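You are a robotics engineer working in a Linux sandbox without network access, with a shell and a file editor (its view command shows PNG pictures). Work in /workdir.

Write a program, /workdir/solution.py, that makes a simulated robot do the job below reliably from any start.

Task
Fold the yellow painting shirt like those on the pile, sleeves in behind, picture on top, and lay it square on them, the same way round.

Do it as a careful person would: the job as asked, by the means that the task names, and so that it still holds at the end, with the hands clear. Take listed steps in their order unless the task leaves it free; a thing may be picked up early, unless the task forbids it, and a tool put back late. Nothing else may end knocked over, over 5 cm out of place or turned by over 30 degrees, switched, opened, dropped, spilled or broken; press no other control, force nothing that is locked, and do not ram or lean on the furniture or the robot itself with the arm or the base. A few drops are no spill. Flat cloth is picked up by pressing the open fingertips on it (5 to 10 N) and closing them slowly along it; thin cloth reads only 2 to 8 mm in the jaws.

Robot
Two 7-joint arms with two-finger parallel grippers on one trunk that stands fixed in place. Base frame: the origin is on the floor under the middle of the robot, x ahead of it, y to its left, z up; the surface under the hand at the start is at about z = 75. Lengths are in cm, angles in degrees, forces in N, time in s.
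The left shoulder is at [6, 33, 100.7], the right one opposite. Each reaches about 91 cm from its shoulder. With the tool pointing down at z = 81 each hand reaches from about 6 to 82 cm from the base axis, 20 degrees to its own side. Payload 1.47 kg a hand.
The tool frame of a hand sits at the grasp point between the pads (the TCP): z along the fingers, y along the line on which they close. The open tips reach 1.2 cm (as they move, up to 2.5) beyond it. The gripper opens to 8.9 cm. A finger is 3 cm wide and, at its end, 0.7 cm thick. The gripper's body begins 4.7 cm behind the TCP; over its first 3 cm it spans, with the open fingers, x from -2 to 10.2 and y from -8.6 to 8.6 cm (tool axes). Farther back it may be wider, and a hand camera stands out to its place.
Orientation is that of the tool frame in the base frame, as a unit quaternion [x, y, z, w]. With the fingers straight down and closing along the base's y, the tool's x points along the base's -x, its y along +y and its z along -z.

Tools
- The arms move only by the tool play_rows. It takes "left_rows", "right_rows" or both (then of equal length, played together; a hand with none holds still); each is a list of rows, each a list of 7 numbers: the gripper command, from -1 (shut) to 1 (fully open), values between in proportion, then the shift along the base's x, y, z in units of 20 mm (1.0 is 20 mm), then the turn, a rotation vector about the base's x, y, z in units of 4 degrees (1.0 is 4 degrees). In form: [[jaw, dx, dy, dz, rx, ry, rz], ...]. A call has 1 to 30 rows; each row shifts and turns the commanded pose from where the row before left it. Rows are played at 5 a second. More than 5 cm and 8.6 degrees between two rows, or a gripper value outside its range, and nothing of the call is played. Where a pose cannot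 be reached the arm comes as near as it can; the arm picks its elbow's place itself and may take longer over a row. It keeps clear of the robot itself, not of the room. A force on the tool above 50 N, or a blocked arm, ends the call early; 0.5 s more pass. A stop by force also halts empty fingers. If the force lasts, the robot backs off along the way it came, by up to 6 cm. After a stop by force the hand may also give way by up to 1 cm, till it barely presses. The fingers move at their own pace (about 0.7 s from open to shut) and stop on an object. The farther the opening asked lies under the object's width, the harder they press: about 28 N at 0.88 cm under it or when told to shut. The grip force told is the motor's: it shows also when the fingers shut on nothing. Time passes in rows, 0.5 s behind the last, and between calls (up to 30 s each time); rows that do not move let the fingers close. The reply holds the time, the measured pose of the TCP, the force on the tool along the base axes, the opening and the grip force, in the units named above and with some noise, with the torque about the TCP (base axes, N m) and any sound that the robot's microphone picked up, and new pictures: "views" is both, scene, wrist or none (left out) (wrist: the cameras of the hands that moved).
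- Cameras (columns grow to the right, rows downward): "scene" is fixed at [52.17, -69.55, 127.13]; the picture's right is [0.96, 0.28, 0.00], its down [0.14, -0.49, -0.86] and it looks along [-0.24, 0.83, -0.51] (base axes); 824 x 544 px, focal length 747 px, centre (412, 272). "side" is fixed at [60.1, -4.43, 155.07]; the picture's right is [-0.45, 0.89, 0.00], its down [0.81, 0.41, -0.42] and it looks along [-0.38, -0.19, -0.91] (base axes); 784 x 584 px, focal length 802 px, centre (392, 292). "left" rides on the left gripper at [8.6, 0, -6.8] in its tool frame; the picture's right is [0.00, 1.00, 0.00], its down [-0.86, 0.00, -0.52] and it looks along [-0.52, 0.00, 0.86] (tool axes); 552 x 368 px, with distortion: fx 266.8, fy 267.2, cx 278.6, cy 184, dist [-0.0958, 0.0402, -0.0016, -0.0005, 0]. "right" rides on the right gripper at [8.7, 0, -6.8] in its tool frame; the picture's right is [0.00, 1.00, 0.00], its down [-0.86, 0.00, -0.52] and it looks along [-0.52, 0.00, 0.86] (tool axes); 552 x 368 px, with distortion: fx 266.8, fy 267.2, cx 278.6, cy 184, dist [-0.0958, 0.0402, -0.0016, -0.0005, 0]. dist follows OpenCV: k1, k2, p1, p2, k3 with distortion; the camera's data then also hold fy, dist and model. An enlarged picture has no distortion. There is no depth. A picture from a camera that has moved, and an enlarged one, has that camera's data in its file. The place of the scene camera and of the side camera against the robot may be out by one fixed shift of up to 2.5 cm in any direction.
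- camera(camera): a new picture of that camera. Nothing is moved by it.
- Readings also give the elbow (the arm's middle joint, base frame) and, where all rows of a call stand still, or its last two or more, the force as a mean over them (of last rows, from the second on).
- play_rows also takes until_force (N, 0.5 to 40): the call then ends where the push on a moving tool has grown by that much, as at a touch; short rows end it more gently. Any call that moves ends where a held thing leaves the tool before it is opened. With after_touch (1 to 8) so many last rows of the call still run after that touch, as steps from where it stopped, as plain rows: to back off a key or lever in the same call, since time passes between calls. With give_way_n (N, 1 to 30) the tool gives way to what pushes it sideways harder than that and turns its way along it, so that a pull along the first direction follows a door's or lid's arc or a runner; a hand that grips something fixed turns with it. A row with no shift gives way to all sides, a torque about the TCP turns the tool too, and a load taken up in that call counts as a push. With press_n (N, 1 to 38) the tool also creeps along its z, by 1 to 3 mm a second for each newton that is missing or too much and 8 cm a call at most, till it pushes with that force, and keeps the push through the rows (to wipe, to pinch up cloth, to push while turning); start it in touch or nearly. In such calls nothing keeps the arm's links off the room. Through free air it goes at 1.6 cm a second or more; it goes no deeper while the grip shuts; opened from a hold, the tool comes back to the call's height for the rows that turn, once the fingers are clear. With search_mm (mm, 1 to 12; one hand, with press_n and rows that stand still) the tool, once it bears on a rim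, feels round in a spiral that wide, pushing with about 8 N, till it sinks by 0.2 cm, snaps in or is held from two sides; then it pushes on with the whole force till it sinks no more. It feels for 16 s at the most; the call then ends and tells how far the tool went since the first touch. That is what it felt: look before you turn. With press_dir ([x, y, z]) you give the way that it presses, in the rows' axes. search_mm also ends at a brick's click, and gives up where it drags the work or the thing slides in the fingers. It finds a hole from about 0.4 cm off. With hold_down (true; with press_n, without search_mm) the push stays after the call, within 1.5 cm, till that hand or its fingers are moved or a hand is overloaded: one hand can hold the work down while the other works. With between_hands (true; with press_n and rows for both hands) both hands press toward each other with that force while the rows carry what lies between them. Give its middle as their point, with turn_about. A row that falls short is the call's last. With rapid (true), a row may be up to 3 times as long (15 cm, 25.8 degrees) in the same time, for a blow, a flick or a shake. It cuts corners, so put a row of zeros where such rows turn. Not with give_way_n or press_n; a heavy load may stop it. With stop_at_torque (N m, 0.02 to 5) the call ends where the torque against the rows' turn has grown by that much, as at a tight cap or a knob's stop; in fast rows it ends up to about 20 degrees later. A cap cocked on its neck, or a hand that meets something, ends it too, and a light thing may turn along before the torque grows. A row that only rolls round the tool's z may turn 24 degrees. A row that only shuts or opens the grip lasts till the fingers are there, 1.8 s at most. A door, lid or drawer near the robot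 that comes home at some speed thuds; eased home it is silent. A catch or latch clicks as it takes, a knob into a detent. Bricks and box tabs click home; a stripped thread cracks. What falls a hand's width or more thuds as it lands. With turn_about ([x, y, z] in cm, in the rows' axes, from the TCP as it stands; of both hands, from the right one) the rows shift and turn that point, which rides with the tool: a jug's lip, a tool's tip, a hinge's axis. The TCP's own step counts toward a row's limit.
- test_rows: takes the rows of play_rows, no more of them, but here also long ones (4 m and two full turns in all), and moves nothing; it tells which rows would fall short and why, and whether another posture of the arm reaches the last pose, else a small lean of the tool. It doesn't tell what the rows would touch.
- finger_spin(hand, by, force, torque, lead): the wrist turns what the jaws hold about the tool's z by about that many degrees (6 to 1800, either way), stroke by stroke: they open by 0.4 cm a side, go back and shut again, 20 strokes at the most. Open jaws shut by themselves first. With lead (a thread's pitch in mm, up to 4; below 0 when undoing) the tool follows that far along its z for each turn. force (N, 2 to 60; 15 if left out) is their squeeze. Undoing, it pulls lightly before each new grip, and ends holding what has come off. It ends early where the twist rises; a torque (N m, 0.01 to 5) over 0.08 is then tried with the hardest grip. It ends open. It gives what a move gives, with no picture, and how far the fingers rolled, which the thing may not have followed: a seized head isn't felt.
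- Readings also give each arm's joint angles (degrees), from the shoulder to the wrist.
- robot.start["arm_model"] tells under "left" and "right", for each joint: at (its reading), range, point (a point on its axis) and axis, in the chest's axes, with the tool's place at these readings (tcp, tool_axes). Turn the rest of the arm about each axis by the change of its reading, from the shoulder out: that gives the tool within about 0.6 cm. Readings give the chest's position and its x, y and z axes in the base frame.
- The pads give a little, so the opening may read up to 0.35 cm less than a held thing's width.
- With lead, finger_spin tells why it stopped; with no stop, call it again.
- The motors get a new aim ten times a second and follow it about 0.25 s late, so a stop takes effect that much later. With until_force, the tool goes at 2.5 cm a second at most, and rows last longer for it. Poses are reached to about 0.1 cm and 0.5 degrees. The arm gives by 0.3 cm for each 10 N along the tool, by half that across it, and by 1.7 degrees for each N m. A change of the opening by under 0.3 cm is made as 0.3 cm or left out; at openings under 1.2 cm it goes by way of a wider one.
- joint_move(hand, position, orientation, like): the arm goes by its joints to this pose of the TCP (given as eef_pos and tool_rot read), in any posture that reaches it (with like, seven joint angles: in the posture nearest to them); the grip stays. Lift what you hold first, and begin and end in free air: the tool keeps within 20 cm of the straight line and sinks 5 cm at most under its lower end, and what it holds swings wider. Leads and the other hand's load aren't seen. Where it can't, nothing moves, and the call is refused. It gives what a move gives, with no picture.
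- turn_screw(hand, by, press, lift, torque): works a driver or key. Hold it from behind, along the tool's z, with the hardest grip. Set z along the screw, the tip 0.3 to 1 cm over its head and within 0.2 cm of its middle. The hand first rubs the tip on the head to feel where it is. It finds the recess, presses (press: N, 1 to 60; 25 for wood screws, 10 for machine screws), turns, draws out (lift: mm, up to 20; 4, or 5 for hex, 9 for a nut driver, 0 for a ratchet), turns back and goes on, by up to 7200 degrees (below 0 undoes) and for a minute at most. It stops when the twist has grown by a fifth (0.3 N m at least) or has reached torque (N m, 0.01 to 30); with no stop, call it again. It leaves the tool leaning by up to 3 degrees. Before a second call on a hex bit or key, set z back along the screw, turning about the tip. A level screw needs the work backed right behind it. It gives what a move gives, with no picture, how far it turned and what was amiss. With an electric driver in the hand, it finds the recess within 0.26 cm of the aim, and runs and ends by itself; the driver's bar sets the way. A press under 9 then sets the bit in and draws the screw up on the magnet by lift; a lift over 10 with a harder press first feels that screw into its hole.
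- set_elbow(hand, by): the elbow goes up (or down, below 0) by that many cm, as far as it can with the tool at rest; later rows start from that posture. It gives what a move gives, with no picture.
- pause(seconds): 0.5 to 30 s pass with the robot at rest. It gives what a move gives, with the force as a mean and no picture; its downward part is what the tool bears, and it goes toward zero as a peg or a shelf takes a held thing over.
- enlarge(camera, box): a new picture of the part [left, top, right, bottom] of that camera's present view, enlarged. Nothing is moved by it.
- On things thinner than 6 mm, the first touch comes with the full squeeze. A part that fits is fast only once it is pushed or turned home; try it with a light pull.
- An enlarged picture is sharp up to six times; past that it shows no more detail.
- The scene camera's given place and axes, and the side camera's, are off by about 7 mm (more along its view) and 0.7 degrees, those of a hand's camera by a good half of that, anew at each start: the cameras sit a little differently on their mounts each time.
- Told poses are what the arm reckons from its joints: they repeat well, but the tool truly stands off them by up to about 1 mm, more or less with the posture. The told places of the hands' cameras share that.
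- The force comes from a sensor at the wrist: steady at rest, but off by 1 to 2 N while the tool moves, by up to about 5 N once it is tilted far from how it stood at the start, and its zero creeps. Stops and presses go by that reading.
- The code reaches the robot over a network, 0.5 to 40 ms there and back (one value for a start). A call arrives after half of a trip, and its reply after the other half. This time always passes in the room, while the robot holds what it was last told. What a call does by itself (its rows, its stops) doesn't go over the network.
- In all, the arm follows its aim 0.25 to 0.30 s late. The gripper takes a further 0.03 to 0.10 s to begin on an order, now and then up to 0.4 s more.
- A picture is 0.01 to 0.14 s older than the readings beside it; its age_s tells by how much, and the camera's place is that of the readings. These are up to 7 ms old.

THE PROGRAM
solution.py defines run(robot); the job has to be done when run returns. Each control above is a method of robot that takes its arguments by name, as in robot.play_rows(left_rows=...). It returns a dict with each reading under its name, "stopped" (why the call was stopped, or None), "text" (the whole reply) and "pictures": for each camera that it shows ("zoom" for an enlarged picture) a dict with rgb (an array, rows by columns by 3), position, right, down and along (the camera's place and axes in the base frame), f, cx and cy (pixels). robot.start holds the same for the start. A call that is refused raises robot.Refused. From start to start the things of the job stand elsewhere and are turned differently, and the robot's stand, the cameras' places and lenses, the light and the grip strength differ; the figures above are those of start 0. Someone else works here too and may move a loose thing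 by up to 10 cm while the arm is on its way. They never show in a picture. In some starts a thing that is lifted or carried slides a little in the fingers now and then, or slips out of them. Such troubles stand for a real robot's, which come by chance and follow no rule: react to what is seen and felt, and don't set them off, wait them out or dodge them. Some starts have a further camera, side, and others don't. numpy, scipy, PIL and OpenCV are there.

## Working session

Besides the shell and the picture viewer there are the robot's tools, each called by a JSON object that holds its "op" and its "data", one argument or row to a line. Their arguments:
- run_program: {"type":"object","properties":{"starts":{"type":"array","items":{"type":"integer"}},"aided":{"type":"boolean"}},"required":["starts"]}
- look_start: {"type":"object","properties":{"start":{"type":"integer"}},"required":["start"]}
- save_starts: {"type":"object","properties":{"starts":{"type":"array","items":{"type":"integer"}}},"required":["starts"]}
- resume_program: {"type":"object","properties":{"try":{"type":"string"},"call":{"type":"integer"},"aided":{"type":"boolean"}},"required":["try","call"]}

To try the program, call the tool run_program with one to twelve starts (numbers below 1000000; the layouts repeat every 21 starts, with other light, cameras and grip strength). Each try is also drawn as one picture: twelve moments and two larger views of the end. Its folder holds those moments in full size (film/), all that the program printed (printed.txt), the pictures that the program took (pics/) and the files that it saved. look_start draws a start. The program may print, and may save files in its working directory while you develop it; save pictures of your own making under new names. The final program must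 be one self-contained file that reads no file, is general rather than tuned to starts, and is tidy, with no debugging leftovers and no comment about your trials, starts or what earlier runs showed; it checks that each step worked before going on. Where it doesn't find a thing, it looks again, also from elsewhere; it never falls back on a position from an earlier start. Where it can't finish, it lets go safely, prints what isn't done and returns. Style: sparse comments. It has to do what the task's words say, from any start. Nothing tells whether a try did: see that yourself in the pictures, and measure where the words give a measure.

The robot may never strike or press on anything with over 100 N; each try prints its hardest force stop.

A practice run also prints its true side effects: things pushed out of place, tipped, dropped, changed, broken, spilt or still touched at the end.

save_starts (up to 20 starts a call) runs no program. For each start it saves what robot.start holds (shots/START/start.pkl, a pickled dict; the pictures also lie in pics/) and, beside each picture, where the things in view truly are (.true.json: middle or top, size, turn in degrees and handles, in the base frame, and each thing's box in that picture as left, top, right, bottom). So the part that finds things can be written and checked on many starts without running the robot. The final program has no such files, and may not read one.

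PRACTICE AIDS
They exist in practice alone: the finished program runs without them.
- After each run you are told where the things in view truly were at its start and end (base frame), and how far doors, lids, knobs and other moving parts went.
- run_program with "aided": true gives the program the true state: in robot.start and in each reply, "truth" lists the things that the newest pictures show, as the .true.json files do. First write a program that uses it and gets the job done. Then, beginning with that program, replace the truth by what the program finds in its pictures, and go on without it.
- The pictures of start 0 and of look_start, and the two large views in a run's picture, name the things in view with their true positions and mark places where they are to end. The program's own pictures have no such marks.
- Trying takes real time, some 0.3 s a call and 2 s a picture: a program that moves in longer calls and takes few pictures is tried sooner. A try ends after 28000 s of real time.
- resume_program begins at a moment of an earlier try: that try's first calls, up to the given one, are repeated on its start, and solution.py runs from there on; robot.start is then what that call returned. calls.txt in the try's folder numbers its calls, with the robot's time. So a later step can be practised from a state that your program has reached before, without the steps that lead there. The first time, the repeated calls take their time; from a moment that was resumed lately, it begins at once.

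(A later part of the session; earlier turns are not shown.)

View /workdir/pics/a.png

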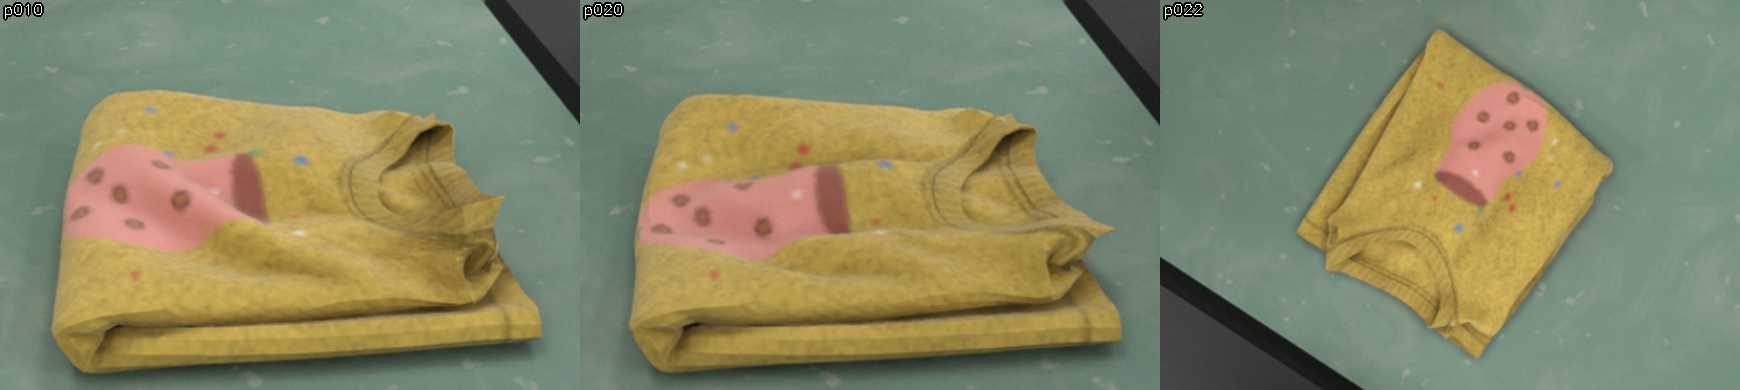

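```bash
cd /workdir; ls -la . dev; ls runs; cat dev/core.py
```

```text
.:
total 52
drwxr-xr-x  7 agent agent  4096 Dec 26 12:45 .
drwxr-xr-x 22 root  root   4096 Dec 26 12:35 ..
drwxr-xr-x  2 agent agent  4096 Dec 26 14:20 dev
drwxr-xr-x  2 agent agent  4096 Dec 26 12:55 pics
drwxr-xr-x 39 agent agent  4096 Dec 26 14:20 runs
drwxr-xr-x 42 agent agent  4096 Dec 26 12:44 shots
-rw-r--r--  1 agent agent 22737 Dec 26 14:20 solution.py
drwxr-xr-x  3 agent agent  4096 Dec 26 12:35 start0

dev:
total 132
drwxr-xr-x 2 agent agent  4096 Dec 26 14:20 .
drwxr-xr-x 7 agent agent  4096 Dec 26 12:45 ..
-rw-r--r-- 1 agent agent   891 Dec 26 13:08 col.py
-rw-r--r-- 1 agent agent 14027 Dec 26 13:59 core.py
-rw-r--r-- 1 agent agent  3616 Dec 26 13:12 dbg.py
-rw-r--r-- 1 agent agent  1040 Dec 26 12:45 e1.py
-rw-r--r-- 1 agent agent  2469 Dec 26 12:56 e2.py
-rw-r--r-- 1 agent agent  5548 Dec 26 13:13 e3.py
-rw-r--r-- 1 agent agent  4243 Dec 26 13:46 f1.py
-rw-r--r-- 1 agent agent  5756 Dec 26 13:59 f2.py
-rw-r--r-- 1 agent agent  5313 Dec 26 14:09 f3.py
-rw-r--r-- 1 agent agent  1552 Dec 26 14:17 f4.py
-rw-r--r-- 1 agent agent  1692 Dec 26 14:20 f5.py
-rw-r--r-- 1 agent agent  3402 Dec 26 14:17 fj.py
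-rw-r--r-- 1 agent agent   758 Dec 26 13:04 grid.py
-rw-r--r-- 1 agent agent  2084 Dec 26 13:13 kin.py
-rw-r--r-- 1 agent agent  6042 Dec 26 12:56 lib.py
-rw-r--r-- 1 agent agent  4875 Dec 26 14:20 mock.py
-rw-r--r-- 1 agent agent  6042 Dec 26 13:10 oldlib.py
-rw-r--r-- 1 agent agent   865 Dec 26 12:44 sheet.py
-rw-r--r-- 1 agent agent   415 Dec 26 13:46 show.py
-rw-r--r-- 1 agent agent  1107 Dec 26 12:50 tab.py
-rw-r--r-- 1 agent agent   404 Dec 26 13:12 tables.json
002_start1
004_start7
005_start15
005_start7
006_start1
006_start15
006_start20
006_start6
006_start7
006_start9
007_start0
007_start1
007_start11
007_start17
007_start19
007_start20
007_start5
007_start7
007_start8
007_start9
008_start0
008_start1
008_start11
008_start17
008_start19
008_start20
008_start5
008_start7
008_start8
008_start9
009_start8
010_start8
011_start8
012_start8
013_start8
014_start8
015_start8
import itertools

import cv2
import numpy as np
from scipy.spatial.transform import Rotation

HANDS = ("left", "right")
SIDE = {"left": 1, "right": -1}
OTHER = {"left": "right", "right": "left"}
SHOULDER = {h: np.array([6.0, 33.0 * SIDE[h], 100.7]) for h in HANDS}
WRIST_SPAN = (22.5, 62.5)
HAND_BALLS = np.array([[0, 0, 0, 3], [0, 4.5, -5, 3], [0, -4.5, -5, 3], [8.7, 0, -7.5, 3], [-6, 0, -11, 3.5],
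                       [0, 0, -10, 5.5], [0, 0, -18, 5.5], [0, 0, -26, 6.5]], float)
FULL_OPEN = 8.9
TIP = 2.45
CAMERA_AT = np.array([8.65, 0.0, -6.8])
CAMERA_TILT = 31.1
TABLE = 75.0
CELL = 0.2


class Trouble(Exception):
    pass


def unit(v):
    v = np.asarray(v, float)
    return v / max(np.linalg.norm(v), 1e-9)


def heading(deg):
    return np.array([np.cos(np.radians(deg)), np.sin(np.radians(deg))])


def bearing(v):
    return float(np.degrees(np.arctan2(v[1], v[0])))


def wrap(deg, period=360):
    return (deg + period / 2) % period - period / 2


def left_of(v):
    return np.array([-v[1], v[0]])


def dist(a, b):
    return float(np.linalg.norm(np.subtract(a, b)))


# ---------------------------------------------------------------- arms
# A pose is [x, y, z, az, tx, ty, opening]: az is the bearing of the hand's camera side,
# (tx, ty) the lean in degrees by which the fingertips swing away from straight down.

def orientation(az, tx=0.0, ty=0.0):
    return Rotation.from_rotvec([ty, -tx, 0], degrees=True) * Rotation.from_euler("ZX", [az, 180], degrees=True)


def finger_axis(lean):
    size = np.radians(np.linalg.norm(lean))
    return np.r_[unit(lean) * np.sin(size), -np.cos(size)]


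def outward(hand, p):
    return bearing(np.asarray(p)[:2] - SHOULDER[hand][:2])


def wrist_of(hand, p, lean):
    z = finger_axis(lean)
    arm = np.asarray(p) - SHOULDER[hand] - 24.7 * z
    return SHOULDER[hand] + arm - 7.6 * unit(arm - z * (arm @ z))


def strain(hand, p, lean):
    """By how much a tool pose puts the wrist too far from the shoulder, or (below 0) too near."""
    span = dist(wrist_of(hand, p, lean), SHOULDER[hand])
    return span - np.clip(span, *WRIST_SPAN)


def within_reach(hand, pose):
    """The pose, leant out or in as far as the arm needs to get there."""
    pose = pose.copy()
    out = heading(outward(hand, pose))
    now = strain(hand, pose[:3], pose[4:6])
    while now and np.linalg.norm(pose[4:6]) < 85:
        lean = pose[4:6] + np.sign(now) * out
        then = strain(hand, pose[:3], lean)
        if abs(then) >= abs(now):
            break
        pose[4:6], now = lean, then
    return pose


def reachable(hand, p):
    return not strain(hand, p, within_reach(hand, np.r_[p, 0, 0, 0, 0.0])[4:6])


def arm_balls(hand, p, az, lean):
    """Centres and radii of balls that cover hand and forearm."""
    wrist = wrist_of(hand, p, lean)
    line = wrist - SHOULDER[hand]
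    span = min(np.linalg.norm(line), 64.8)
    along = (span ** 2 + 29.8 ** 2 - 35.1 ** 2) / (2 * span)
    up = unit([0, 0, 1] - unit(line) * unit(line)[2])
    elbow = SHOULDER[hand] + unit(line) * along + up * np.sqrt(max(29.8 ** 2 - along ** 2, 0))
    forearm = [np.r_[wrist + (elbow - wrist) * t, 6.5] for t in np.linspace(0, 1, 5)]
    return np.vstack([np.c_[p + orientation(az, *lean).apply(HAND_BALLS[:, :3]), HAND_BALLS[:, 3]], forearm])


def gap(balls, others):
    apart = np.linalg.norm(balls[:, None, :3] - others[:, :3], axis=2)
    return float(np.min(apart - balls[:, 3:] - others[:, 3]))


class Arms:
    FIELDS = {"p": slice(0, 3), "xy": slice(0, 2), "z": 2, "az": 3, "lean": slice(4, 6), "w": 6}

    def __init__(self, robot):
        self.robot = robot
        self.reply = robot.start
        self.pose = {}
        for h in HANDS:
            z = self.rotation(h).as_matrix()[:, 2]
            lean = unit(z[:2]) * np.degrees(np.arccos(np.clip(-z[2], -1, 1)))
            upright = Rotation.from_rotvec([-lean[1], lean[0], 0], degrees=True) * self.rotation(h)
            wound = outward(h, self.position(h)) + SIDE[h] * self.reply[h + "_joint angles"][6]
            az = wound + wrap(bearing(upright.as_matrix()[:, 0]) - wound)
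            opening = 0.0 if self.reply[h + "_gripper_force"] > 5 else self.opening(h)
            self.pose[h] = np.r_[self.position(h), az, lean, opening]

    def position(self, hand):
        return np.array(self.reply[hand + "_eef_pos"], float)

    def rotation(self, hand):
        return Rotation.from_quat(self.reply[hand + "_tool_rot"])

    def opening(self, hand):
        return self.reply[hand + "_gripper_width"]

    def force(self, hand):
        return np.array(self.reply[hand + "_force"], float)

    def _sample(self, ways, speed):
        hands = [h for h in HANDS if any(h in way for way in ways)]
        now = {h: np.r_[self.position(h), self.pose[h][3:]] for h in hands}
        track = {h: [] for h in hands}
        for way in ways:
            goal = {h: now[h].copy() for h in hands}
            for h in hands:
                for key, value in way.get(h, {}).items():
                    if key == "by":
                        goal[h][:3] += value
                    else:
                        goal[h][self.FIELDS[key]] = value
            count = way.get("rows", 1)
            if "rows" not in way:
                for h in hands:
                    change = within_reach(h, goal[h]) - within_reach(h, now[h])
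                    shift = np.linalg.norm(change[:3]) / (way.get("speed", speed) / 5)
                    count = max(count, int(np.ceil(max(shift, np.linalg.norm(change[3:6]) / 8))))
            for h in hands:
                track[h] += [within_reach(h, now[h] + (goal[h] - now[h]) * (i + 1) / count) for i in range(count)]
            now = goal
        return track

    def _rows(self, hand, poses, scale):
        p, turn = self.position(hand), self.rotation(hand)
        rows = []
        for pose in poses:
            shift = pose[:3] - p
            shift *= min(1, scale * 4.95 / max(1e-6, np.linalg.norm(shift)))
            spin = (orientation(*pose[3:6]) * turn.inv()).as_rotvec(degrees=True)
            spin *= min(1, scale * 8.55 / max(1e-6, np.linalg.norm(spin)))
            jaw = np.clip(2 * pose[6] / FULL_OPEN - 1, -1, 1)
            rows.append([float(v) for v in (jaw, *shift / 2, *spin / 4)])
            p, turn = p + shift, Rotation.from_rotvec(spin, degrees=True) * turn
        return rows

    def move(self, *ways, speed=24.0, **options):
        """Plays waypoints {hand: {field: value}}; tells whether all were played."""
        track = self._sample(ways, speed)
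        count = len(next(iter(track.values())))
        for first in range(0, count, 30):
            part = {h: poses[first:first + 30] for h, poses in track.items()}
            rows = {h + "_rows": self._rows(h, poses, 3 if options.get("rapid") else 1) for h, poses in part.items()}
            self.reply = self.robot.play_rows(**rows, **options)
            for h, poses in part.items():
                self.pose[h] = poses[-1]
            if self.reply["stopped"]:
                return False
        return True

    def picture(self, camera, box=None):
        if box is None:
            return self.robot.camera(camera=camera)["pictures"][camera]
        return self.robot.enlarge(camera=camera, box=[int(v) for v in box])["pictures"]["zoom"]


def both(**fields):
    return {h: dict(fields) for h in HANDS}


def parked(hand):
    return dict(xy=SHOULDER[hand][:2] + [27, 12 * SIDE[hand]], z=TABLE + 38, az=24 * SIDE[hand], lean=(0, 0))


def pinch_options(hand, grip, height, slack):
    """Poses in which the shut fingertips stand on a grip (spot, way inward), with their cost, cheapest first."""
    spot, inward = grip
    out = outward(hand, spot)
    options = []
    for turn in range(-180, 180, 15):
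        off = wrap(bearing(inward) + 90 + turn - out)
        if abs(wrap(turn, 180)) > slack or abs(off) > 130:
            continue
        for size in (0, -8, 8, -15, 15, -21, 22, 29, 36, 43):
            lean = heading(out + off) * size
            tilt = np.radians(abs(size))
            heel = 1.5 * np.r_[unit(lean) * np.cos(tilt) * min(1, abs(size) / 40), np.sin(tilt)]
            p = np.r_[spot, height] - TIP * finger_axis(lean) + heel
            if not strain(hand, p, lean) and not strain(hand, p + [0, 0, 3], lean):
                cost = 0.6 * abs(wrap(turn, 180)) + 0.7 * abs(size) + 0.05 * abs(off - 30 * SIDE[hand])
                options.append((cost, dict(p=p, az=out + off, lean=lean)))
                if size > 0:
                    break
    return sorted(options, key=lambda option: option[0])


def clearance(poses):
    if len(poses) < 2:
        return np.inf
    reached = [within_reach(h, np.r_[pose["p"], pose["az"], pose["lean"], 0]) for h, pose in poses.items()]
    return gap(*[arm_balls(h, pose[:3], pose[3], pose[4:6]) for h, pose in zip(poses, reached)])


def plan_pinch(grips, height=TABLE, slack=75):
    """Cost and poses for {hand: grip}, with the two arms clear of each other."""
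    options = [[(cost, {h: pose}, arm_balls(h, **pose)) for cost, pose in pinch_options(h, grip, height, slack)]
               for h, grip in grips.items()]
    for choice in sorted(itertools.product(*options), key=lambda choice: sum(option[0] for option in choice)):
        costs, poses, balls = zip(*choice)
        if len(choice) == 1 or gap(*balls) > 1:
            return sum(costs), {**poses[0], **poses[-1]}
    return np.inf, None


# ---------------------------------------------------------------- cameras

def project(pic, points):
    ray = np.asarray(points, float) - pic["position"]
    depth = np.maximum(ray @ pic["along"], 1e-3)
    x, y = np.clip(ray @ pic["right"] / depth, -1.6, 1.6), np.clip(ray @ pic["down"] / depth, -1.6, 1.6)
    if "dist" in pic:
        k1, k2, p1, p2, k3 = pic["dist"]
        r = x * x + y * y
        x, y = x * k + 2 * p1 * x * y + p2 * (r + 2 * x * x), y * k + p1 * (r + 2 * y * y) + 2 * p2 * x * y
    return np.stack([pic["cx"] + pic["f"] * x, pic["cy"] + pic.get("fy", pic["f"]) * y], -1)


def colour_ratios(rgb):
    log = np.log(cv2.GaussianBlur(rgb.astype(np.float32), (0, 0), 0.8) + 4)
    return log[..., 0] - log[..., 1], log[..., 1] - log[..., 2], log[..., 1]


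def disc(cm):
    size = 2 * int(round(cm / CELL)) + 1
    return cv2.getStructuringElement(cv2.MORPH_ELLIPSE, (size, size))


class View:
    """A picture redrawn as a map of a level plane; rows run along x, columns along y."""

    def __init__(self, pic, centre, height, half=45.0):
        self.pic, self.height = pic, height
        self.origin = np.asarray(centre, float)[:2] - half
        steps = np.arange(int(2 * half / CELL)) * CELL
        x, y = np.meshgrid(steps + self.origin[0], steps + self.origin[1], indexing="ij")
        self.xy = np.stack([x, y], -1)
        uv = project(pic, np.dstack([x, y, np.full_like(x, height)])).astype(np.float32)
        red, yellow, light = colour_ratios(pic["rgb"])
        lit = light > np.percentile(light, 60) - 0.85
        top = lit & (red < np.percentile(red[lit], 15))
        red, yellow = red - np.median(red[top]), yellow - np.median(yellow[top])
        layers = np.dstack([red, yellow, light, lit]).astype(np.float32)
        red, yellow, self.light, lit = np.moveaxis(cv2.remap(layers, uv[..., 0], uv[..., 1], cv2.INTER_LINEAR), -1, 0)
        self.rgb = cv2.remap(pic["rgb"], uv[..., 0], uv[..., 1], cv2.INTER_CUBIC)
        self.cloth = (red + 0.4 * yellow > 0.33) & ((lit > 0.9) | (yellow > 0.4))
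        self.seen = (lit > 0.9) | self.cloth
        self.pink = self.cloth & (red > 0.4) & (yellow < 0.2)
        self.table = self.seen & (red - 0.4 * yellow < 0.1) & ~self.cloth

    def cells(self, points):
        return (np.asarray(points) - self.origin)[..., ::-1] / CELL

    def fill(self, polygon):
        mask = np.zeros(self.cloth.shape, np.uint8)
        cv2.fillPoly(mask, [np.round(self.cells(polygon) * 16).astype(np.int32)], 1, shift=4)
        return mask

    def sample(self, layer, points):
        at = self.cells(points).astype(np.float32)
        flat = at.reshape(-1, at.shape[-2], 2)
        return cv2.remap(layer.astype(np.float32), flat[..., 0], flat[..., 1], cv2.INTER_LINEAR).reshape(at.shape[:-1])

    def outlines(self, mask, least=60.0):
        """Anticlockwise outlines of a mask's patches, largest first."""
        mask = cv2.morphologyEx(mask.astype(np.uint8), cv2.MORPH_OPEN, disc(0.4))
        found = cv2.findContours(mask, cv2.RETR_EXTERNAL, cv2.CHAIN_APPROX_NONE)[0]
        found = [c[:, 0, ::-1] * CELL + self.origin for c in found if cv2.contourArea(c) * CELL ** 2 > least]
        return sorted((c if signed_area(c) > 0 else c[::-1] for c in found), key=signed_area, reverse=True)

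    def whole(self, outline):
        rim = cv2.dilate(self.fill(outline), disc(1.2)) > cv2.dilate(self.fill(outline), disc(0.6))
        return np.count_nonzero(rim & ~self.seen) * CELL ** 2 < 1.5


def signed_area(polygon):
    x, y = np.asarray(polygon).T
    return float(x @ np.roll(y, -1) - y @ np.roll(x, -1)) / 2


def centroid(polygon):
    m = cv2.moments(np.asarray(polygon, np.float32))
    return np.array([m["m10"], m["m01"]]) / m["m00"]


def depth_in(polygon, point):
    return cv2.pointPolygonTest(np.asarray(polygon, np.float32), (float(point[0]), float(point[1])), True)


def hull(points):
    return cv2.convexHull(np.asarray(points, np.float32))[:, 0].astype(float)


def viewing_pose(hand, target, height, az=None):
    """Pose whose camera has the target in the part of its picture that the fingers leave free."""
    out = outward(hand, target)
    for back in np.arange(0, 45, 2.0):
        a = out if az is None else az
        eye = np.r_[target[:2] - back * heading(a), TABLE + height]
        lean = heading(a) * (CAMERA_TILT - 13 + np.degrees(np.arctan2(back, height)))
        p = eye - orientation(a, *lean).apply(CAMERA_AT)
        if strain(hand, p, lean) <= 0:
            break
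    return dict(p=p, az=a, lean=lean, w=FULL_OPEN)
```

```bash
cd /workdir; cat dev/dbg.py dev/fj.py dev/f2.py dev/f3.py dev/f4.py dev/f5.py
```

```text
# ---- development hooks
import builtins, os, pickle, time, sys
np.set_printoptions(precision=1, suppress=True, linewidth=200)
_lf = None
def log(*a):
    global _lf
    if not os.path.exists('printed.txt'): return builtins.print(*a)
    _lf = _lf or open('log.txt', 'w'); builtins.print(*a, file=_lf, flush=True)
def START():
    return int(os.getcwd().split('start')[-1].split('_')[0])
class Spy:
    def __init__(s, r):
        s.r = r; s.start = r.start; s.Refused = r.Refused; s.k = 0; s.truth = r.start.get('truth'); s.t0 = time.time(); s.clock = r.start['clock']; s.last = r.start
    def __getattr__(s, name):
        f = getattr(s.r, name)
        def g(**kw):
            d = f(**kw); s.k += 1
            fr = sys._getframe(1); names = []
            while fr and len(names) < 4:
                if fr.f_code.co_name not in ('move', 'picture', '<dictcomp>', '<listcomp>', '<module>'): names.append(fr.f_code.co_name)
                fr = fr.f_back
            if name in ('camera', 'enlarge'):
                p = d['pictures']['zoom' if name == 'enlarge' else kw['camera']]
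                if d.get('truth'): s.truth = d['truth']
                pickle.dump({'pic': {k: v for k, v in p.items() if k != 'rgb'}, 'truth': d.get('truth'), 'by': names}, open(f'p{s.k:03d}.pkl', 'wb'))
                cv2.imwrite(f'p{s.k:03d}.jpg', p['rgb'][..., ::-1], [1, 97, cv2.IMWRITE_JPEG_SAMPLING_FACTOR, cv2.IMWRITE_JPEG_SAMPLING_FACTOR_444])
                p['k'] = s.k
            elif 'clock' in d:
                hs = [h for h in HANDS if h + '_rows' in kw] or HANDS
                n = len(kw.get(hs[0] + '_rows', []))
                txt = ''
                for h in hs:
                    e = ''
                    if h + '_rows' in kw and hasattr(s, 'last'):
                        e = f" e={np.linalg.norm(np.array(s.last[h+'_eef_pos']) + 2*np.sum(kw[h+'_rows'],0)[1:4] - d[h+'_eef_pos']):.1f}"
                    txt += f" |{h[0]} {np.array(d[h+'_eef_pos'])}{e} F{np.array(d[h+'_force'])} w={d[h+'_gripper_width']} J{np.round(d[h+'_joint angles']).astype(int).tolist()}".replace(', ', ',')
                log(f"#{s.k} {names[0]} t={d['clock']:.1f}(+{d['clock']-s.clock:.1f},{n}r) R={time.time()-s.t0:.0f}{txt}", ('STOP ' + d['stopped'][:90]) if d['stopped'] else '')
                s.clock = d['clock']; s.last = d
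            return d
        return g
    def shirt(s):
        t = [x for x in (s.truth or []) if x['name'].startswith('yellow')]
        return t[0] if t else None
def draw(view, name, polys=(), pts=(), centre=None, half=32):
    im = np.ascontiguousarray(view.rgb[..., ::-1]).copy()
    cols = [(255, 0, 255), (255, 80, 0), (0, 0, 255), (255, 255, 255), (0, 0, 0)]
    for i, p in enumerate(polys): cv2.polylines(im, [np.round(view.cells(np.asarray(p)[:, :2]) * 16).astype(np.int32)], True, cols[i % 5], 1, cv2.LINE_AA, 4)
    for i, p in enumerate(pts): cv2.circle(im, tuple(np.round(view.cells(np.asarray(p)[:2])).astype(int).tolist()), 3, cols[i % 5], -1)
    c = view.cells(centre) if centre is not None else np.array(im.shape[:2]) / 2
    n = int(2 * half / CELL)
    im = cv2.getRectSubPix(im, (n, n), (float(c[0]), float(c[1])))[::-1, ::-1]
    if name: cv2.imwrite(name + '.jpg', im, [1, 92])
    return np.ascontiguousarray(im)
def loadpic(f):
    d = pickle.load(open(f + '.pkl', 'rb')); d['pic']['rgb'] = cv2.imread(f + '.jpg')[..., ::-1].copy(); return d
def guarded(f):
    def run(robot):
        import traceback
        try: f(Spy(robot))
        except Exception as e:
            log(traceback.format_exc()); builtins.print('EXC', repr(e)[:100])
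    return run

HEM = 31.6
class Frame:
    def __init__(self, origin, along):
        self.origin, self.u = np.asarray(origin, float), unit(along)
        self.v = left_of(self.u)
    def world(self, points):
        return self.origin + np.asarray(points, float) @ [self.u, self.v]
    def local(self, points):
        return (np.asarray(points, float) - self.origin) @ np.transpose([self.u, self.v])
def settle(frame, outline):
    for _ in range(3):
        a, b = frame.local(outline).T
        lines = [np.polyfit(a[m], b[m], 1) for m in ((a > 4) & (a < 20) & (abs(b - s * HEM / 2) < 3) for s in (1, -1))]
        slope, shift = np.mean(lines, 0)
        frame = Frame(frame.world([np.median(a[(abs(a) < 3) & (abs(b) < 12)]), shift]), frame.u + slope * frame.v)
    return frame
class Job:
    def __init__(self, robot):
        self.arms = Arms(robot); self.robot = robot; self.nv = 0; self.arms.picture('right')
        self.pile = dict(centre=[48.8, -54.3, 78.1], yaw=-96.0)
    def look(self, where, height=55, box=(66, 0, 486, 280), half=30, z=0.4):
        a = self.arms
        h = 'left' if where[1] > 0 else 'right'
        a.move({h: viewing_pose(h, where, height), OTHER[h]: parked(OTHER[h])})
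        v = View(a.picture(h, box), where, TABLE + z)
        t = self.robot.shirt(); self.nv += 1
        draw(v, f'v{self.nv:02d}', [], t['own_corners'] + [t['neck']] if t else [], where, half)
        log('LOOK', self.nv, 'call', self.robot.k, t and {k: t[k] for k in t if k not in ('name', 'box', 'centre')})
        return min(v.outlines(v.cloth), key=lambda c: dist(centroid(c), where))
    def pinch(self, grips, w=3.8, press=7, rows=4, height=TABLE, slack=75):
        a = self.arms
        plans = []
        for hs in ([HANDS, HANDS[::-1]] if len(grips) == 2 else [['right']]):
            cost, poses = plan_pinch(dict(zip(hs, grips)), height, slack)
            plans.append((cost, hs, poses))
        cost, hs, poses = min(plans, key=lambda p: p[0])
        log('pinch', cost, {h: (p['p'], round(p['az']), p['lean']) for h, p in poses.items()})
        sweep = {}
        for h, (spot, inward) in zip(hs, grips):
            line = heading(poses[h]['az'] + 90)
            sweep[h] = np.r_[line * np.sign(line @ inward) * w / 2, 0]
        a.move({h: dict(p, p=p['p'] - sweep[h] + [0, 0, 8], w=w) for h, p in poses.items()}, {**{h: dict(by=[0, 0, -7.6]) for h in hs}, 'speed': 14})
        a.move({**{h: {} for h in poses}, 'rows': 2}, {**{h: dict(w=0, by=sweep[h]) for h in hs}, 'rows': rows}, {**{h: {} for h in poses}, 'rows': 1}, press_n=press)
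        return hs
    def arc(self, hs, targets, ends, n=10, rise=0.38, brush=3):
        a = self.arms
        p0 = {h: a.position(h) for h in hs}
        ways = []
        for s in np.linspace(0, 1, n + 1)[1:]:
            way = {'rows': 1}
            for h, t, e in zip(hs, targets, ends):
                k = (1 - np.cos(np.pi * s)) / 2 * 0.6 + 0.4 * s
                way[h] = dict(xy=p0[h][:2] + (t - p0[h][:2]) * k, z=p0[h][2] + e * s + rise * dist(t, p0[h][:2]) * np.sin(np.pi * s) ** 0.8)
            ways.append(way)
        a.move(*ways)
        for h in hs: a.picture(h)
        on = {h: np.r_[unit(t - p0[h][:2]), 0] for h, t in zip(hs, targets)}
        a.move({**{h: dict(w=2.4, by=on[h] * 0.3) for h in hs}, 'rows': 2}, {**{h: dict(by=on[h] * brush + [0, 0, 0.6]) for h in hs}, 'rows': 2}, {h: dict(by=[0, 0, 8]) for h in hs})

HEM = 31.6
class Frame:
    def __init__(self, origin, along):
        self.origin, self.u = np.asarray(origin, float), unit(along)
        self.v = left_of(self.u)
    def world(self, points):
        return self.origin + np.asarray(points, float) @ [self.u, self.v]
    def local(self, points):
        return (np.asarray(points, float) - self.origin) @ np.transpose([self.u, self.v])
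def settle(frame, outline):
    for _ in range(3):
        a, b = frame.local(outline).T
        lines = [np.polyfit(a[m], b[m], 1) for m in ((a > 4) & (a < 20) & (abs(b - s * HEM / 2) < 3) for s in (1, -1))]
        slope, shift = np.mean(lines, 0)
        frame = Frame(frame.world([np.median(a[(abs(a) < 3) & (abs(b) < 12)]), shift]), frame.u + slope * frame.v)
    return frame
class Job:
    def __init__(self, robot):
        self.arms = Arms(robot); self.robot = robot; self.nv = 0; self.arms.picture('right')
        self.pile = dict(centre=[48.8, -54.3, 78.1], yaw=-96.0)
    def look(self, where, height=55, box=(66, 0, 486, 280), half=30, z=0.4):
        a = self.arms
        h = 'left' if where[1] > 0 else 'right'
        a.move({h: viewing_pose(h, where, height), OTHER[h]: parked(OTHER[h])})
        v = View(a.picture(h, box), where, TABLE + z)
        t = self.robot.shirt(); self.nv += 1
        draw(v, f'v{self.nv:02d}', [], t['own_corners'] + [t['neck']] if t else [], where, half)
        log('LOOK', self.nv, 'call', self.robot.k, t and {k: t[k] for k in t if k not in ('name', 'box', 'centre')})
        return min(v.outlines(v.cloth), key=lambda c: dist(centroid(c), where))
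    def pinch(self, grips, w=3.8, press=7, rows=4, height=TABLE):
        a = self.arms
        plans = []
        for hs in ([HANDS, HANDS[::-1]] if len(grips) == 2 else [['right']]):
            cost, poses = plan_pinch(dict(zip(hs, grips)), height)
            plans.append((cost, hs, poses))
        cost, hs, poses = min(plans, key=lambda p: p[0])
        log('pinch', cost, {h: (p['p'], round(p['az']), p['lean']) for h, p in poses.items()})
        sweep = {}
        for h, (spot, inward) in zip(hs, grips):
            line = heading(poses[h]['az'] + 90)
            sweep[h] = np.r_[line * np.sign(line @ inward) * w / 2, 0]
        a.move({h: dict(p, p=p['p'] - sweep[h] + [0, 0, 8], w=w) for h, p in poses.items()}, {**{h: dict(by=[0, 0, -7.6]) for h in hs}, 'speed': 14})
        a.move({**{h: {} for h in poses}, 'rows': 2}, {**{h: dict(w=0, by=sweep[h]) for h in hs}, 'rows': rows}, {**{h: {} for h in poses}, 'rows': 1}, press_n=press)
        return hs
    def arc(self, hs, targets, ends, n=10):
        a = self.arms
        p0 = {h: a.position(h) for h in hs}
        ways = []
        for s in np.linspace(0, 1, n + 1)[1:]:
            way = {'rows': 1}
            for h, t, e in zip(hs, targets, ends):
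                k = (1 - np.cos(np.pi * s)) / 2 * 0.6 + 0.4 * s
                way[h] = dict(xy=p0[h][:2] + (t - p0[h][:2]) * k, z=p0[h][2] + e * s + 0.38 * dist(t, p0[h][:2]) * np.sin(np.pi * s) ** 0.8)
            ways.append(way)
        a.move(*ways)
        for h in hs: a.picture(h)
        on = {h: np.r_[unit(t - p0[h][:2]), 0] for h, t in zip(hs, targets)}
        a.move({**{h: dict(w=2.4, by=on[h] * 0.3) for h in hs}, 'rows': 2}, {**{h: dict(by=on[h] * 3 + [0, 0, 0.6]) for h in hs}, 'rows': 2}, {h: dict(by=[0, 0, 8]) for h in hs})
@guarded
def run(robot):
    j = Job(robot); a = j.arms
    t = robot.shirt(); A, B = np.array(t['own_corners'])[:2, :2]; N = np.array(t['neck'][:2])
    f = Frame((A + B) / 2, N - (A + B) / 2); mid = f.world([21, 0])
    c = j.look(mid); f = settle(f, c); log(f.origin, f.u * 100)
    W = 19.0; D = 3.0
    for s in (1, -1):
        p = f.local(c) * [1, s]
        low = p[p[:, 0] < 6]; corner = low[np.argmax(low[:, 1] - 0.4 * low[:, 0])]
        top = p[p[:, 0] > 20]; tip = top[top[:, 1] > top[:, 1].max() - 0.6].mean(0)
        G = np.array([corner + [1.6, -D], tip + [0, -D + 0.3]]); T = G * [1, -1] + [0, W]
        log('G', G, T)
        hs = j.pinch([(f.world(g * [1, s]), -s * f.v) for g in G])
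        j.arc(hs, f.world(T * [1, s]), [0.7, 1.0 if s > 0 else 2.0])
        c = j.look(mid); p = f.local(c)
        log('widths', [(k, p[abs(p[:, 0] - k) < 1, 1].min().round(1), p[abs(p[:, 0] - k) < 1, 1].max().round(1)) for k in range(2, 41, 6)], 'u', p[:, 0].min(), p[:, 0].max())
    L = p[:, 0].max(); line = L - 22.3
    G = np.array([[p[(abs(p[:, 1] - q) < 1.5) & (p[:, 0] < 8), 0].mean() + D, q] for q in (7.5, -7.5)])
    hs = j.pinch([(f.world(g), f.u) for g in G])
    j.arc(hs, f.world(G * [-1, 1] + [2 * line - 1.5, 0]), [2.5, 2.5], n=16)
    c = j.look(f.world([30, 0]), 45, (126, 20, 426, 220), z=1.5); p = f.local(c); log('pack', p.min(0), p.max(0))
    mv = (p[:, 1].min() + p[:, 1].max()) / 2
    hs = j.pinch([(f.world([p[:, 0].min() + D, mv]), f.u)], height=TABLE + .5)
    P = np.array(j.pile['centre'][:2]); pu = heading(j.pile['yaw'] + 90); u = f.u
    az = a.pose['right'][3]
    a.move({'right': dict(by=np.r_[u * 5, 10])}, {'right': dict(by=np.r_[u * 8, 18])}, speed=14)
    a.picture('scene'); a.picture('side')
    turn = bearing(pu) - bearing(u); turn += 180 if az < outward('right', P) else -180
    top = 79.2 + TIP
    a.move({'right': dict(p=np.r_[P + pu * 15, top + 25], az=az + turn)})
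    a.picture('scene'); a.picture('side')
    a.move({'right': dict(p=np.r_[P + pu * 12, top + 21])}, {'right': dict(p=np.r_[P + pu * -6, top + 4])}, {'right': dict(p=np.r_[P + pu * (-11.45 + D), top + 1])}, speed=10)
    a.picture('scene')
    on = np.r_[-pu, 0]; h = 'right'
    a.move({h: dict(w=2.8, by=on * 0.3), 'rows': 2}, {h: dict(by=on * 3 + [0, 0, 0.6]), 'rows': 2}, {h: dict(by=[0, 0, 8])})
    j.look(P, 45, (126, 20, 426, 220), z=5)
    a.picture('scene')

HEM = 31.6
class Frame:
    def __init__(self, origin, along):
        self.origin, self.u = np.asarray(origin, float), unit(along)
        self.v = left_of(self.u)
    def world(self, points):
        return self.origin + np.asarray(points, float) @ [self.u, self.v]
    def local(self, points):
        return (np.asarray(points, float) - self.origin) @ np.transpose([self.u, self.v])
def settle(frame, outline):
    for _ in range(3):
        a, b = frame.local(outline).T
        lines = [np.polyfit(a[m], b[m], 1) for m in ((a > 4) & (a < 20) & (abs(b - s * HEM / 2) < 3) for s in (1, -1))]
        slope, shift = np.mean(lines, 0)
        frame = Frame(frame.world([np.median(a[(abs(a) < 3) & (abs(b) < 12)]), shift]), frame.u + slope * frame.v)
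    return frame
class Job:
    def __init__(self, robot):
        self.arms = Arms(robot); self.robot = robot; self.nv = 0; self.arms.picture('right')
        self.pile = dict(centre=[48.8, -54.3, 78.1], yaw=-96.0)
    def look(self, where, height=55, box=(66, 0, 486, 280), half=30, z=0.4):
        a = self.arms
        h = 'left' if where[1] > 0 else 'right'
        a.move({h: viewing_pose(h, where, height), OTHER[h]: parked(OTHER[h])})
        v = View(a.picture(h, box), where, TABLE + z)
        t = self.robot.shirt(); self.nv += 1
        draw(v, f'v{self.nv:02d}', [], t['own_corners'] + [t['neck']] if t else [], where, half)
        log('LOOK', self.nv, 'call', self.robot.k, t and {k: t[k] for k in t if k not in ('name', 'box', 'centre')})
        return min(v.outlines(v.cloth), key=lambda c: dist(centroid(c), where))
    def pinch(self, grips, w=3.8, press=7, rows=4, height=TABLE):
        a = self.arms
        plans = []
        for hs in ([HANDS, HANDS[::-1]] if len(grips) == 2 else [['right']]):
            cost, poses = plan_pinch(dict(zip(hs, grips)), height)
            plans.append((cost, hs, poses))
        cost, hs, poses = min(plans, key=lambda p: p[0])
        log('pinch', cost, {h: (p['p'], round(p['az']), p['lean']) for h, p in poses.items()})
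        sweep = {}
        for h, (spot, inward) in zip(hs, grips):
            line = heading(poses[h]['az'] + 90)
            sweep[h] = np.r_[line * np.sign(line @ inward) * w / 2, 0]
        a.move({h: dict(p, p=p['p'] - sweep[h] + [0, 0, 8], w=w) for h, p in poses.items()}, {**{h: dict(by=[0, 0, -7.6]) for h in hs}, 'speed': 14})
        a.move({**{h: {} for h in poses}, 'rows': 2}, {**{h: dict(w=0, by=sweep[h]) for h in hs}, 'rows': rows}, {**{h: {} for h in poses}, 'rows': 1}, press_n=press)
        return hs
    def arc(self, hs, targets, ends, n=10):
        a = self.arms
        p0 = {h: a.position(h) for h in hs}
        ways = []
        for s in np.linspace(0, 1, n + 1)[1:]:
            way = {'rows': 1}
            for h, t, e in zip(hs, targets, ends):
                k = (1 - np.cos(np.pi * s)) / 2 * 0.6 + 0.4 * s
                way[h] = dict(xy=p0[h][:2] + (t - p0[h][:2]) * k, z=p0[h][2] + e * s + 0.38 * dist(t, p0[h][:2]) * np.sin(np.pi * s) ** 0.8)
            ways.append(way)
        a.move(*ways)
        for h in hs: a.picture(h)
        on = {h: np.r_[unit(t - p0[h][:2]), 0] for h, t in zip(hs, targets)}
        a.move({**{h: dict(w=2.4, by=on[h] * 0.3) for h in hs}, 'rows': 2}, {**{h: dict(by=on[h] * 3 + [0, 0, 0.6]) for h in hs}, 'rows': 2}, {h: dict(by=[0, 0, 8]) for h in hs})

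def eye(hand, at, target):
    "pose of a hand whose camera at `at` looks at target"
    d = np.subtract(target, at); az = bearing(d); pitch = np.degrees(np.arctan2(np.hypot(*d[:2]), -d[2]))
    lean = heading(az) * (pitch + CAMERA_TILT - 12)
    return dict(p=at - orientation(az, *lean).apply(CAMERA_AT), az=az, lean=lean, w=FULL_OPEN)
def tilted(pose, toward, deg):
    return dict(lean=unit(toward) * deg)
@guarded
def run(robot):
    j = Job(robot); a = j.arms; h = 'right'
    f = Frame([29.3, -9.8], [1, -0.01]); u = f.u
    D, w, LEAN = 6.0, 7.4, 55
    G = f.world([21.2 + D, 0]); az = -91
    lean = u * 6
    p = np.r_[G, TABLE] - TIP * finger_axis(lean)
    sweep = np.r_[u * w / 2, 0]
    a.move({h: dict(p=p - sweep + [0, 0, 8], az=az, lean=lean, w=w), 'left': eye('left', np.array([48, 22, 104.]), [62, -10, 92])}, {h: dict(by=[0, 0, -7.4]), 'speed': 14})
    a.move({h: {}, 'rows': 2}, {h: dict(w=0, by=sweep), 'rows': 8}, {h: {}, 'rows': 1}, press_n=9)
    a.picture(h); a.picture('left', [150, 130, 420, 310])
    a.move({h: dict(by=np.r_[u * 3, 10], lean=(0, 0))}, {h: dict(by=np.r_[u * 3, 14])}, speed=12)
    a.picture(h); a.picture('left', [100, 20, 460, 260])
    a.move({h: dict(az=0)}); a.picture('left', [100, 20, 460, 260])
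    P = np.array(j.pile['centre'][:2]); pu = heading(j.pile['yaw'] + 90)
    az = az + 180 + bearing(pu) - bearing(u)
    a.move({h: dict(az=az)}); a.picture('left', [100, 20, 460, 260])
    a.move({h: dict(lean=pu * LEAN)}); a.picture('left', [100, 20, 460, 260])
    top = 79.2
    def tip(s, z, L=LEAN): return {h: dict(p=np.r_[P + pu * s, top + z] - TIP * finger_axis(pu * L), lean=pu * L)}
    a.move(tip(14, 21))
    a.move(tip(11, 17), tip(-1, 4), tip(-11.45 + D, 1.8), speed=10)
    a.picture(h)
    on = np.r_[-pu, 0]
    a.move({h: dict(w=3), 'rows': 2}, {h: dict(by=on * 7 + [0, 0, 3]), 'rows': 4}, {h: dict(by=np.r_[pu * 8, 10], lean=(0, 0))})
    j.look(P, 45, (126, 20, 426, 220), z=5)

@guarded
def run(robot):
    j = Job(robot); a = j.arms
    f = Frame([29.3, -9.8], [1, -0.01]); u = f.u
    D = 3.5
    G = np.array([[41.8 - D, 7.2], [41.2 - D, -8.4]])
    hs = j.pinch([(f.world(g), -u) for g in G], w=D + 1.2, rows=5, slack=20)
    line = 43.5 - 23.3
    j.arc(hs, f.world(G * [-1, 1] + [2 * line + 1.5, 0]), [2.0, 2.0], n=18, rise=0.33, brush=4)
    c = j.look(f.world([10, 0]), 45, (126, 20, 426, 220), z=1.5); p = f.local(c); log('pack', p.min(0), p.max(0))
    e = p[(p[:, 0] > 14) & (p[:, 0] < 18)]
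    G = np.array([[p[:, 0].max() - D, e[:, 1].max() - 1.8], [p[:, 0].max() - D, e[:, 1].min() + 1.8]])
    hs = j.pinch([(f.world(g), -u) for g in G], w=D + 1.2, rows=5, slack=20, press=9)
    by = lambda x, z: {h: dict(by=np.r_[u * x, z]) for h in hs}
    a.move(by(-4, 10), by(-6, 14), speed=14)
    for h in hs: a.picture(h)
    a.picture('side')
    a.move(by(3, -4), by(16, -15), by(5, -3.8), speed=10)
    on = np.r_[u, 0]
    a.move({**{h: dict(w=2.8, by=on * 0.3) for h in hs}, 'rows': 2}, {**{h: dict(by=on * 4 + [0, 0, 0.6]) for h in hs}, 'rows': 2}, {h: dict(by=[0, 0, 8]) for h in hs})
    mid = f.world([24, 0])
    c = j.look(mid, 45, (126, 20, 426, 220), z=1.5); p = f.local(c); log('pack', p.min(0), p.max(0))
    h = 'right'
    m = (p.min(0) + p.max(0)) / 2
    for du in (-5, 0, 5):
        a.move({h: dict(p=np.r_[f.world(m + [du, 0]), TABLE + 9], az=0, lean=(0, 0), w=5)}, {h: dict(z=TABLE + TIP + 1.3), 'speed': 10})
    a.move({h: dict(by=[0, 0, 8])})
    c = j.look(mid, 45, (126, 20, 426, 220), z=1.5)

def eye(hand, at, target):
    d = np.subtract(target, at); az = bearing(d); pitch = np.degrees(np.arctan2(np.hypot(*d[:2]), -d[2]))
    lean = heading(az) * (pitch + CAMERA_TILT - 12)
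    return dict(p=at - orientation(az, *lean).apply(CAMERA_AT), az=az, lean=lean, w=FULL_OPEN)
@guarded
def run(robot):
    j = Job(robot); a = j.arms
    log(robot.start['text'][:1500])
    for azl, azr, ll, lr in [(90, -90, 0, 0), (90, -90, -10, -10), (0, 0, 0, 0), (-90, -90, 0, 0), (60, -60, 0, 0), (-90, 90, 15, 15)]:
        P = {'left': dict(p=np.array([48, 6., 92]), az=azl, lean=heading(azl) * ll), 'right': dict(p=np.array([48, -24., 92]), az=azr, lean=heading(azr) * lr)}
        a.move({h: dict(P[h], w=4.5) for h in HANDS})
        r = robot.r.test_rows(left_rows=[[0, 0, -.25, 0, 0, 0, 0]] * 28, right_rows=[[0, 0, .25, 0, 0, 0, 0]] * 28)
        mine = [30 - k for k in range(28) if clearance({h: dict(P[h], p=P[h]['p'] - [0, SIDE[h] * k / 2, 0]) for h in HANDS}) > 0][-1]
        log(azl, azr, ll, lr, 'mine', mine, r['text'][:420], [k for k in r if k not in robot.start])
    a.move({h: dict(w=8.9, **parked(h)) for h in HANDS})
    f = Frame([29.3, -9.8], [1, -0.01]); u = f.u
    m = f.world([9.5, 0]); h = 'right'
    a.move({'left': eye('left', np.array([42, 22, 98.]), [38, -10, 77])}); a.picture('left', [176, 60, 376, 193])
    for du in (-5, -1, 3, 7):
        a.move({h: dict(p=np.r_[m + u * du, TABLE + 9], az=0, lean=(0, 0), w=4)}, {h: dict(z=TABLE + TIP + 1.0), 'speed': 10})
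        log(a.force(h))
        a.move({h: dict(by=[0, 0, 6])})
    a.move({h: parked(h)}); a.picture('left', [176, 60, 376, 193]); log(robot.shirt())
    c = j.look(m, 45, (126, 20, 426, 220), z=1.5)
```

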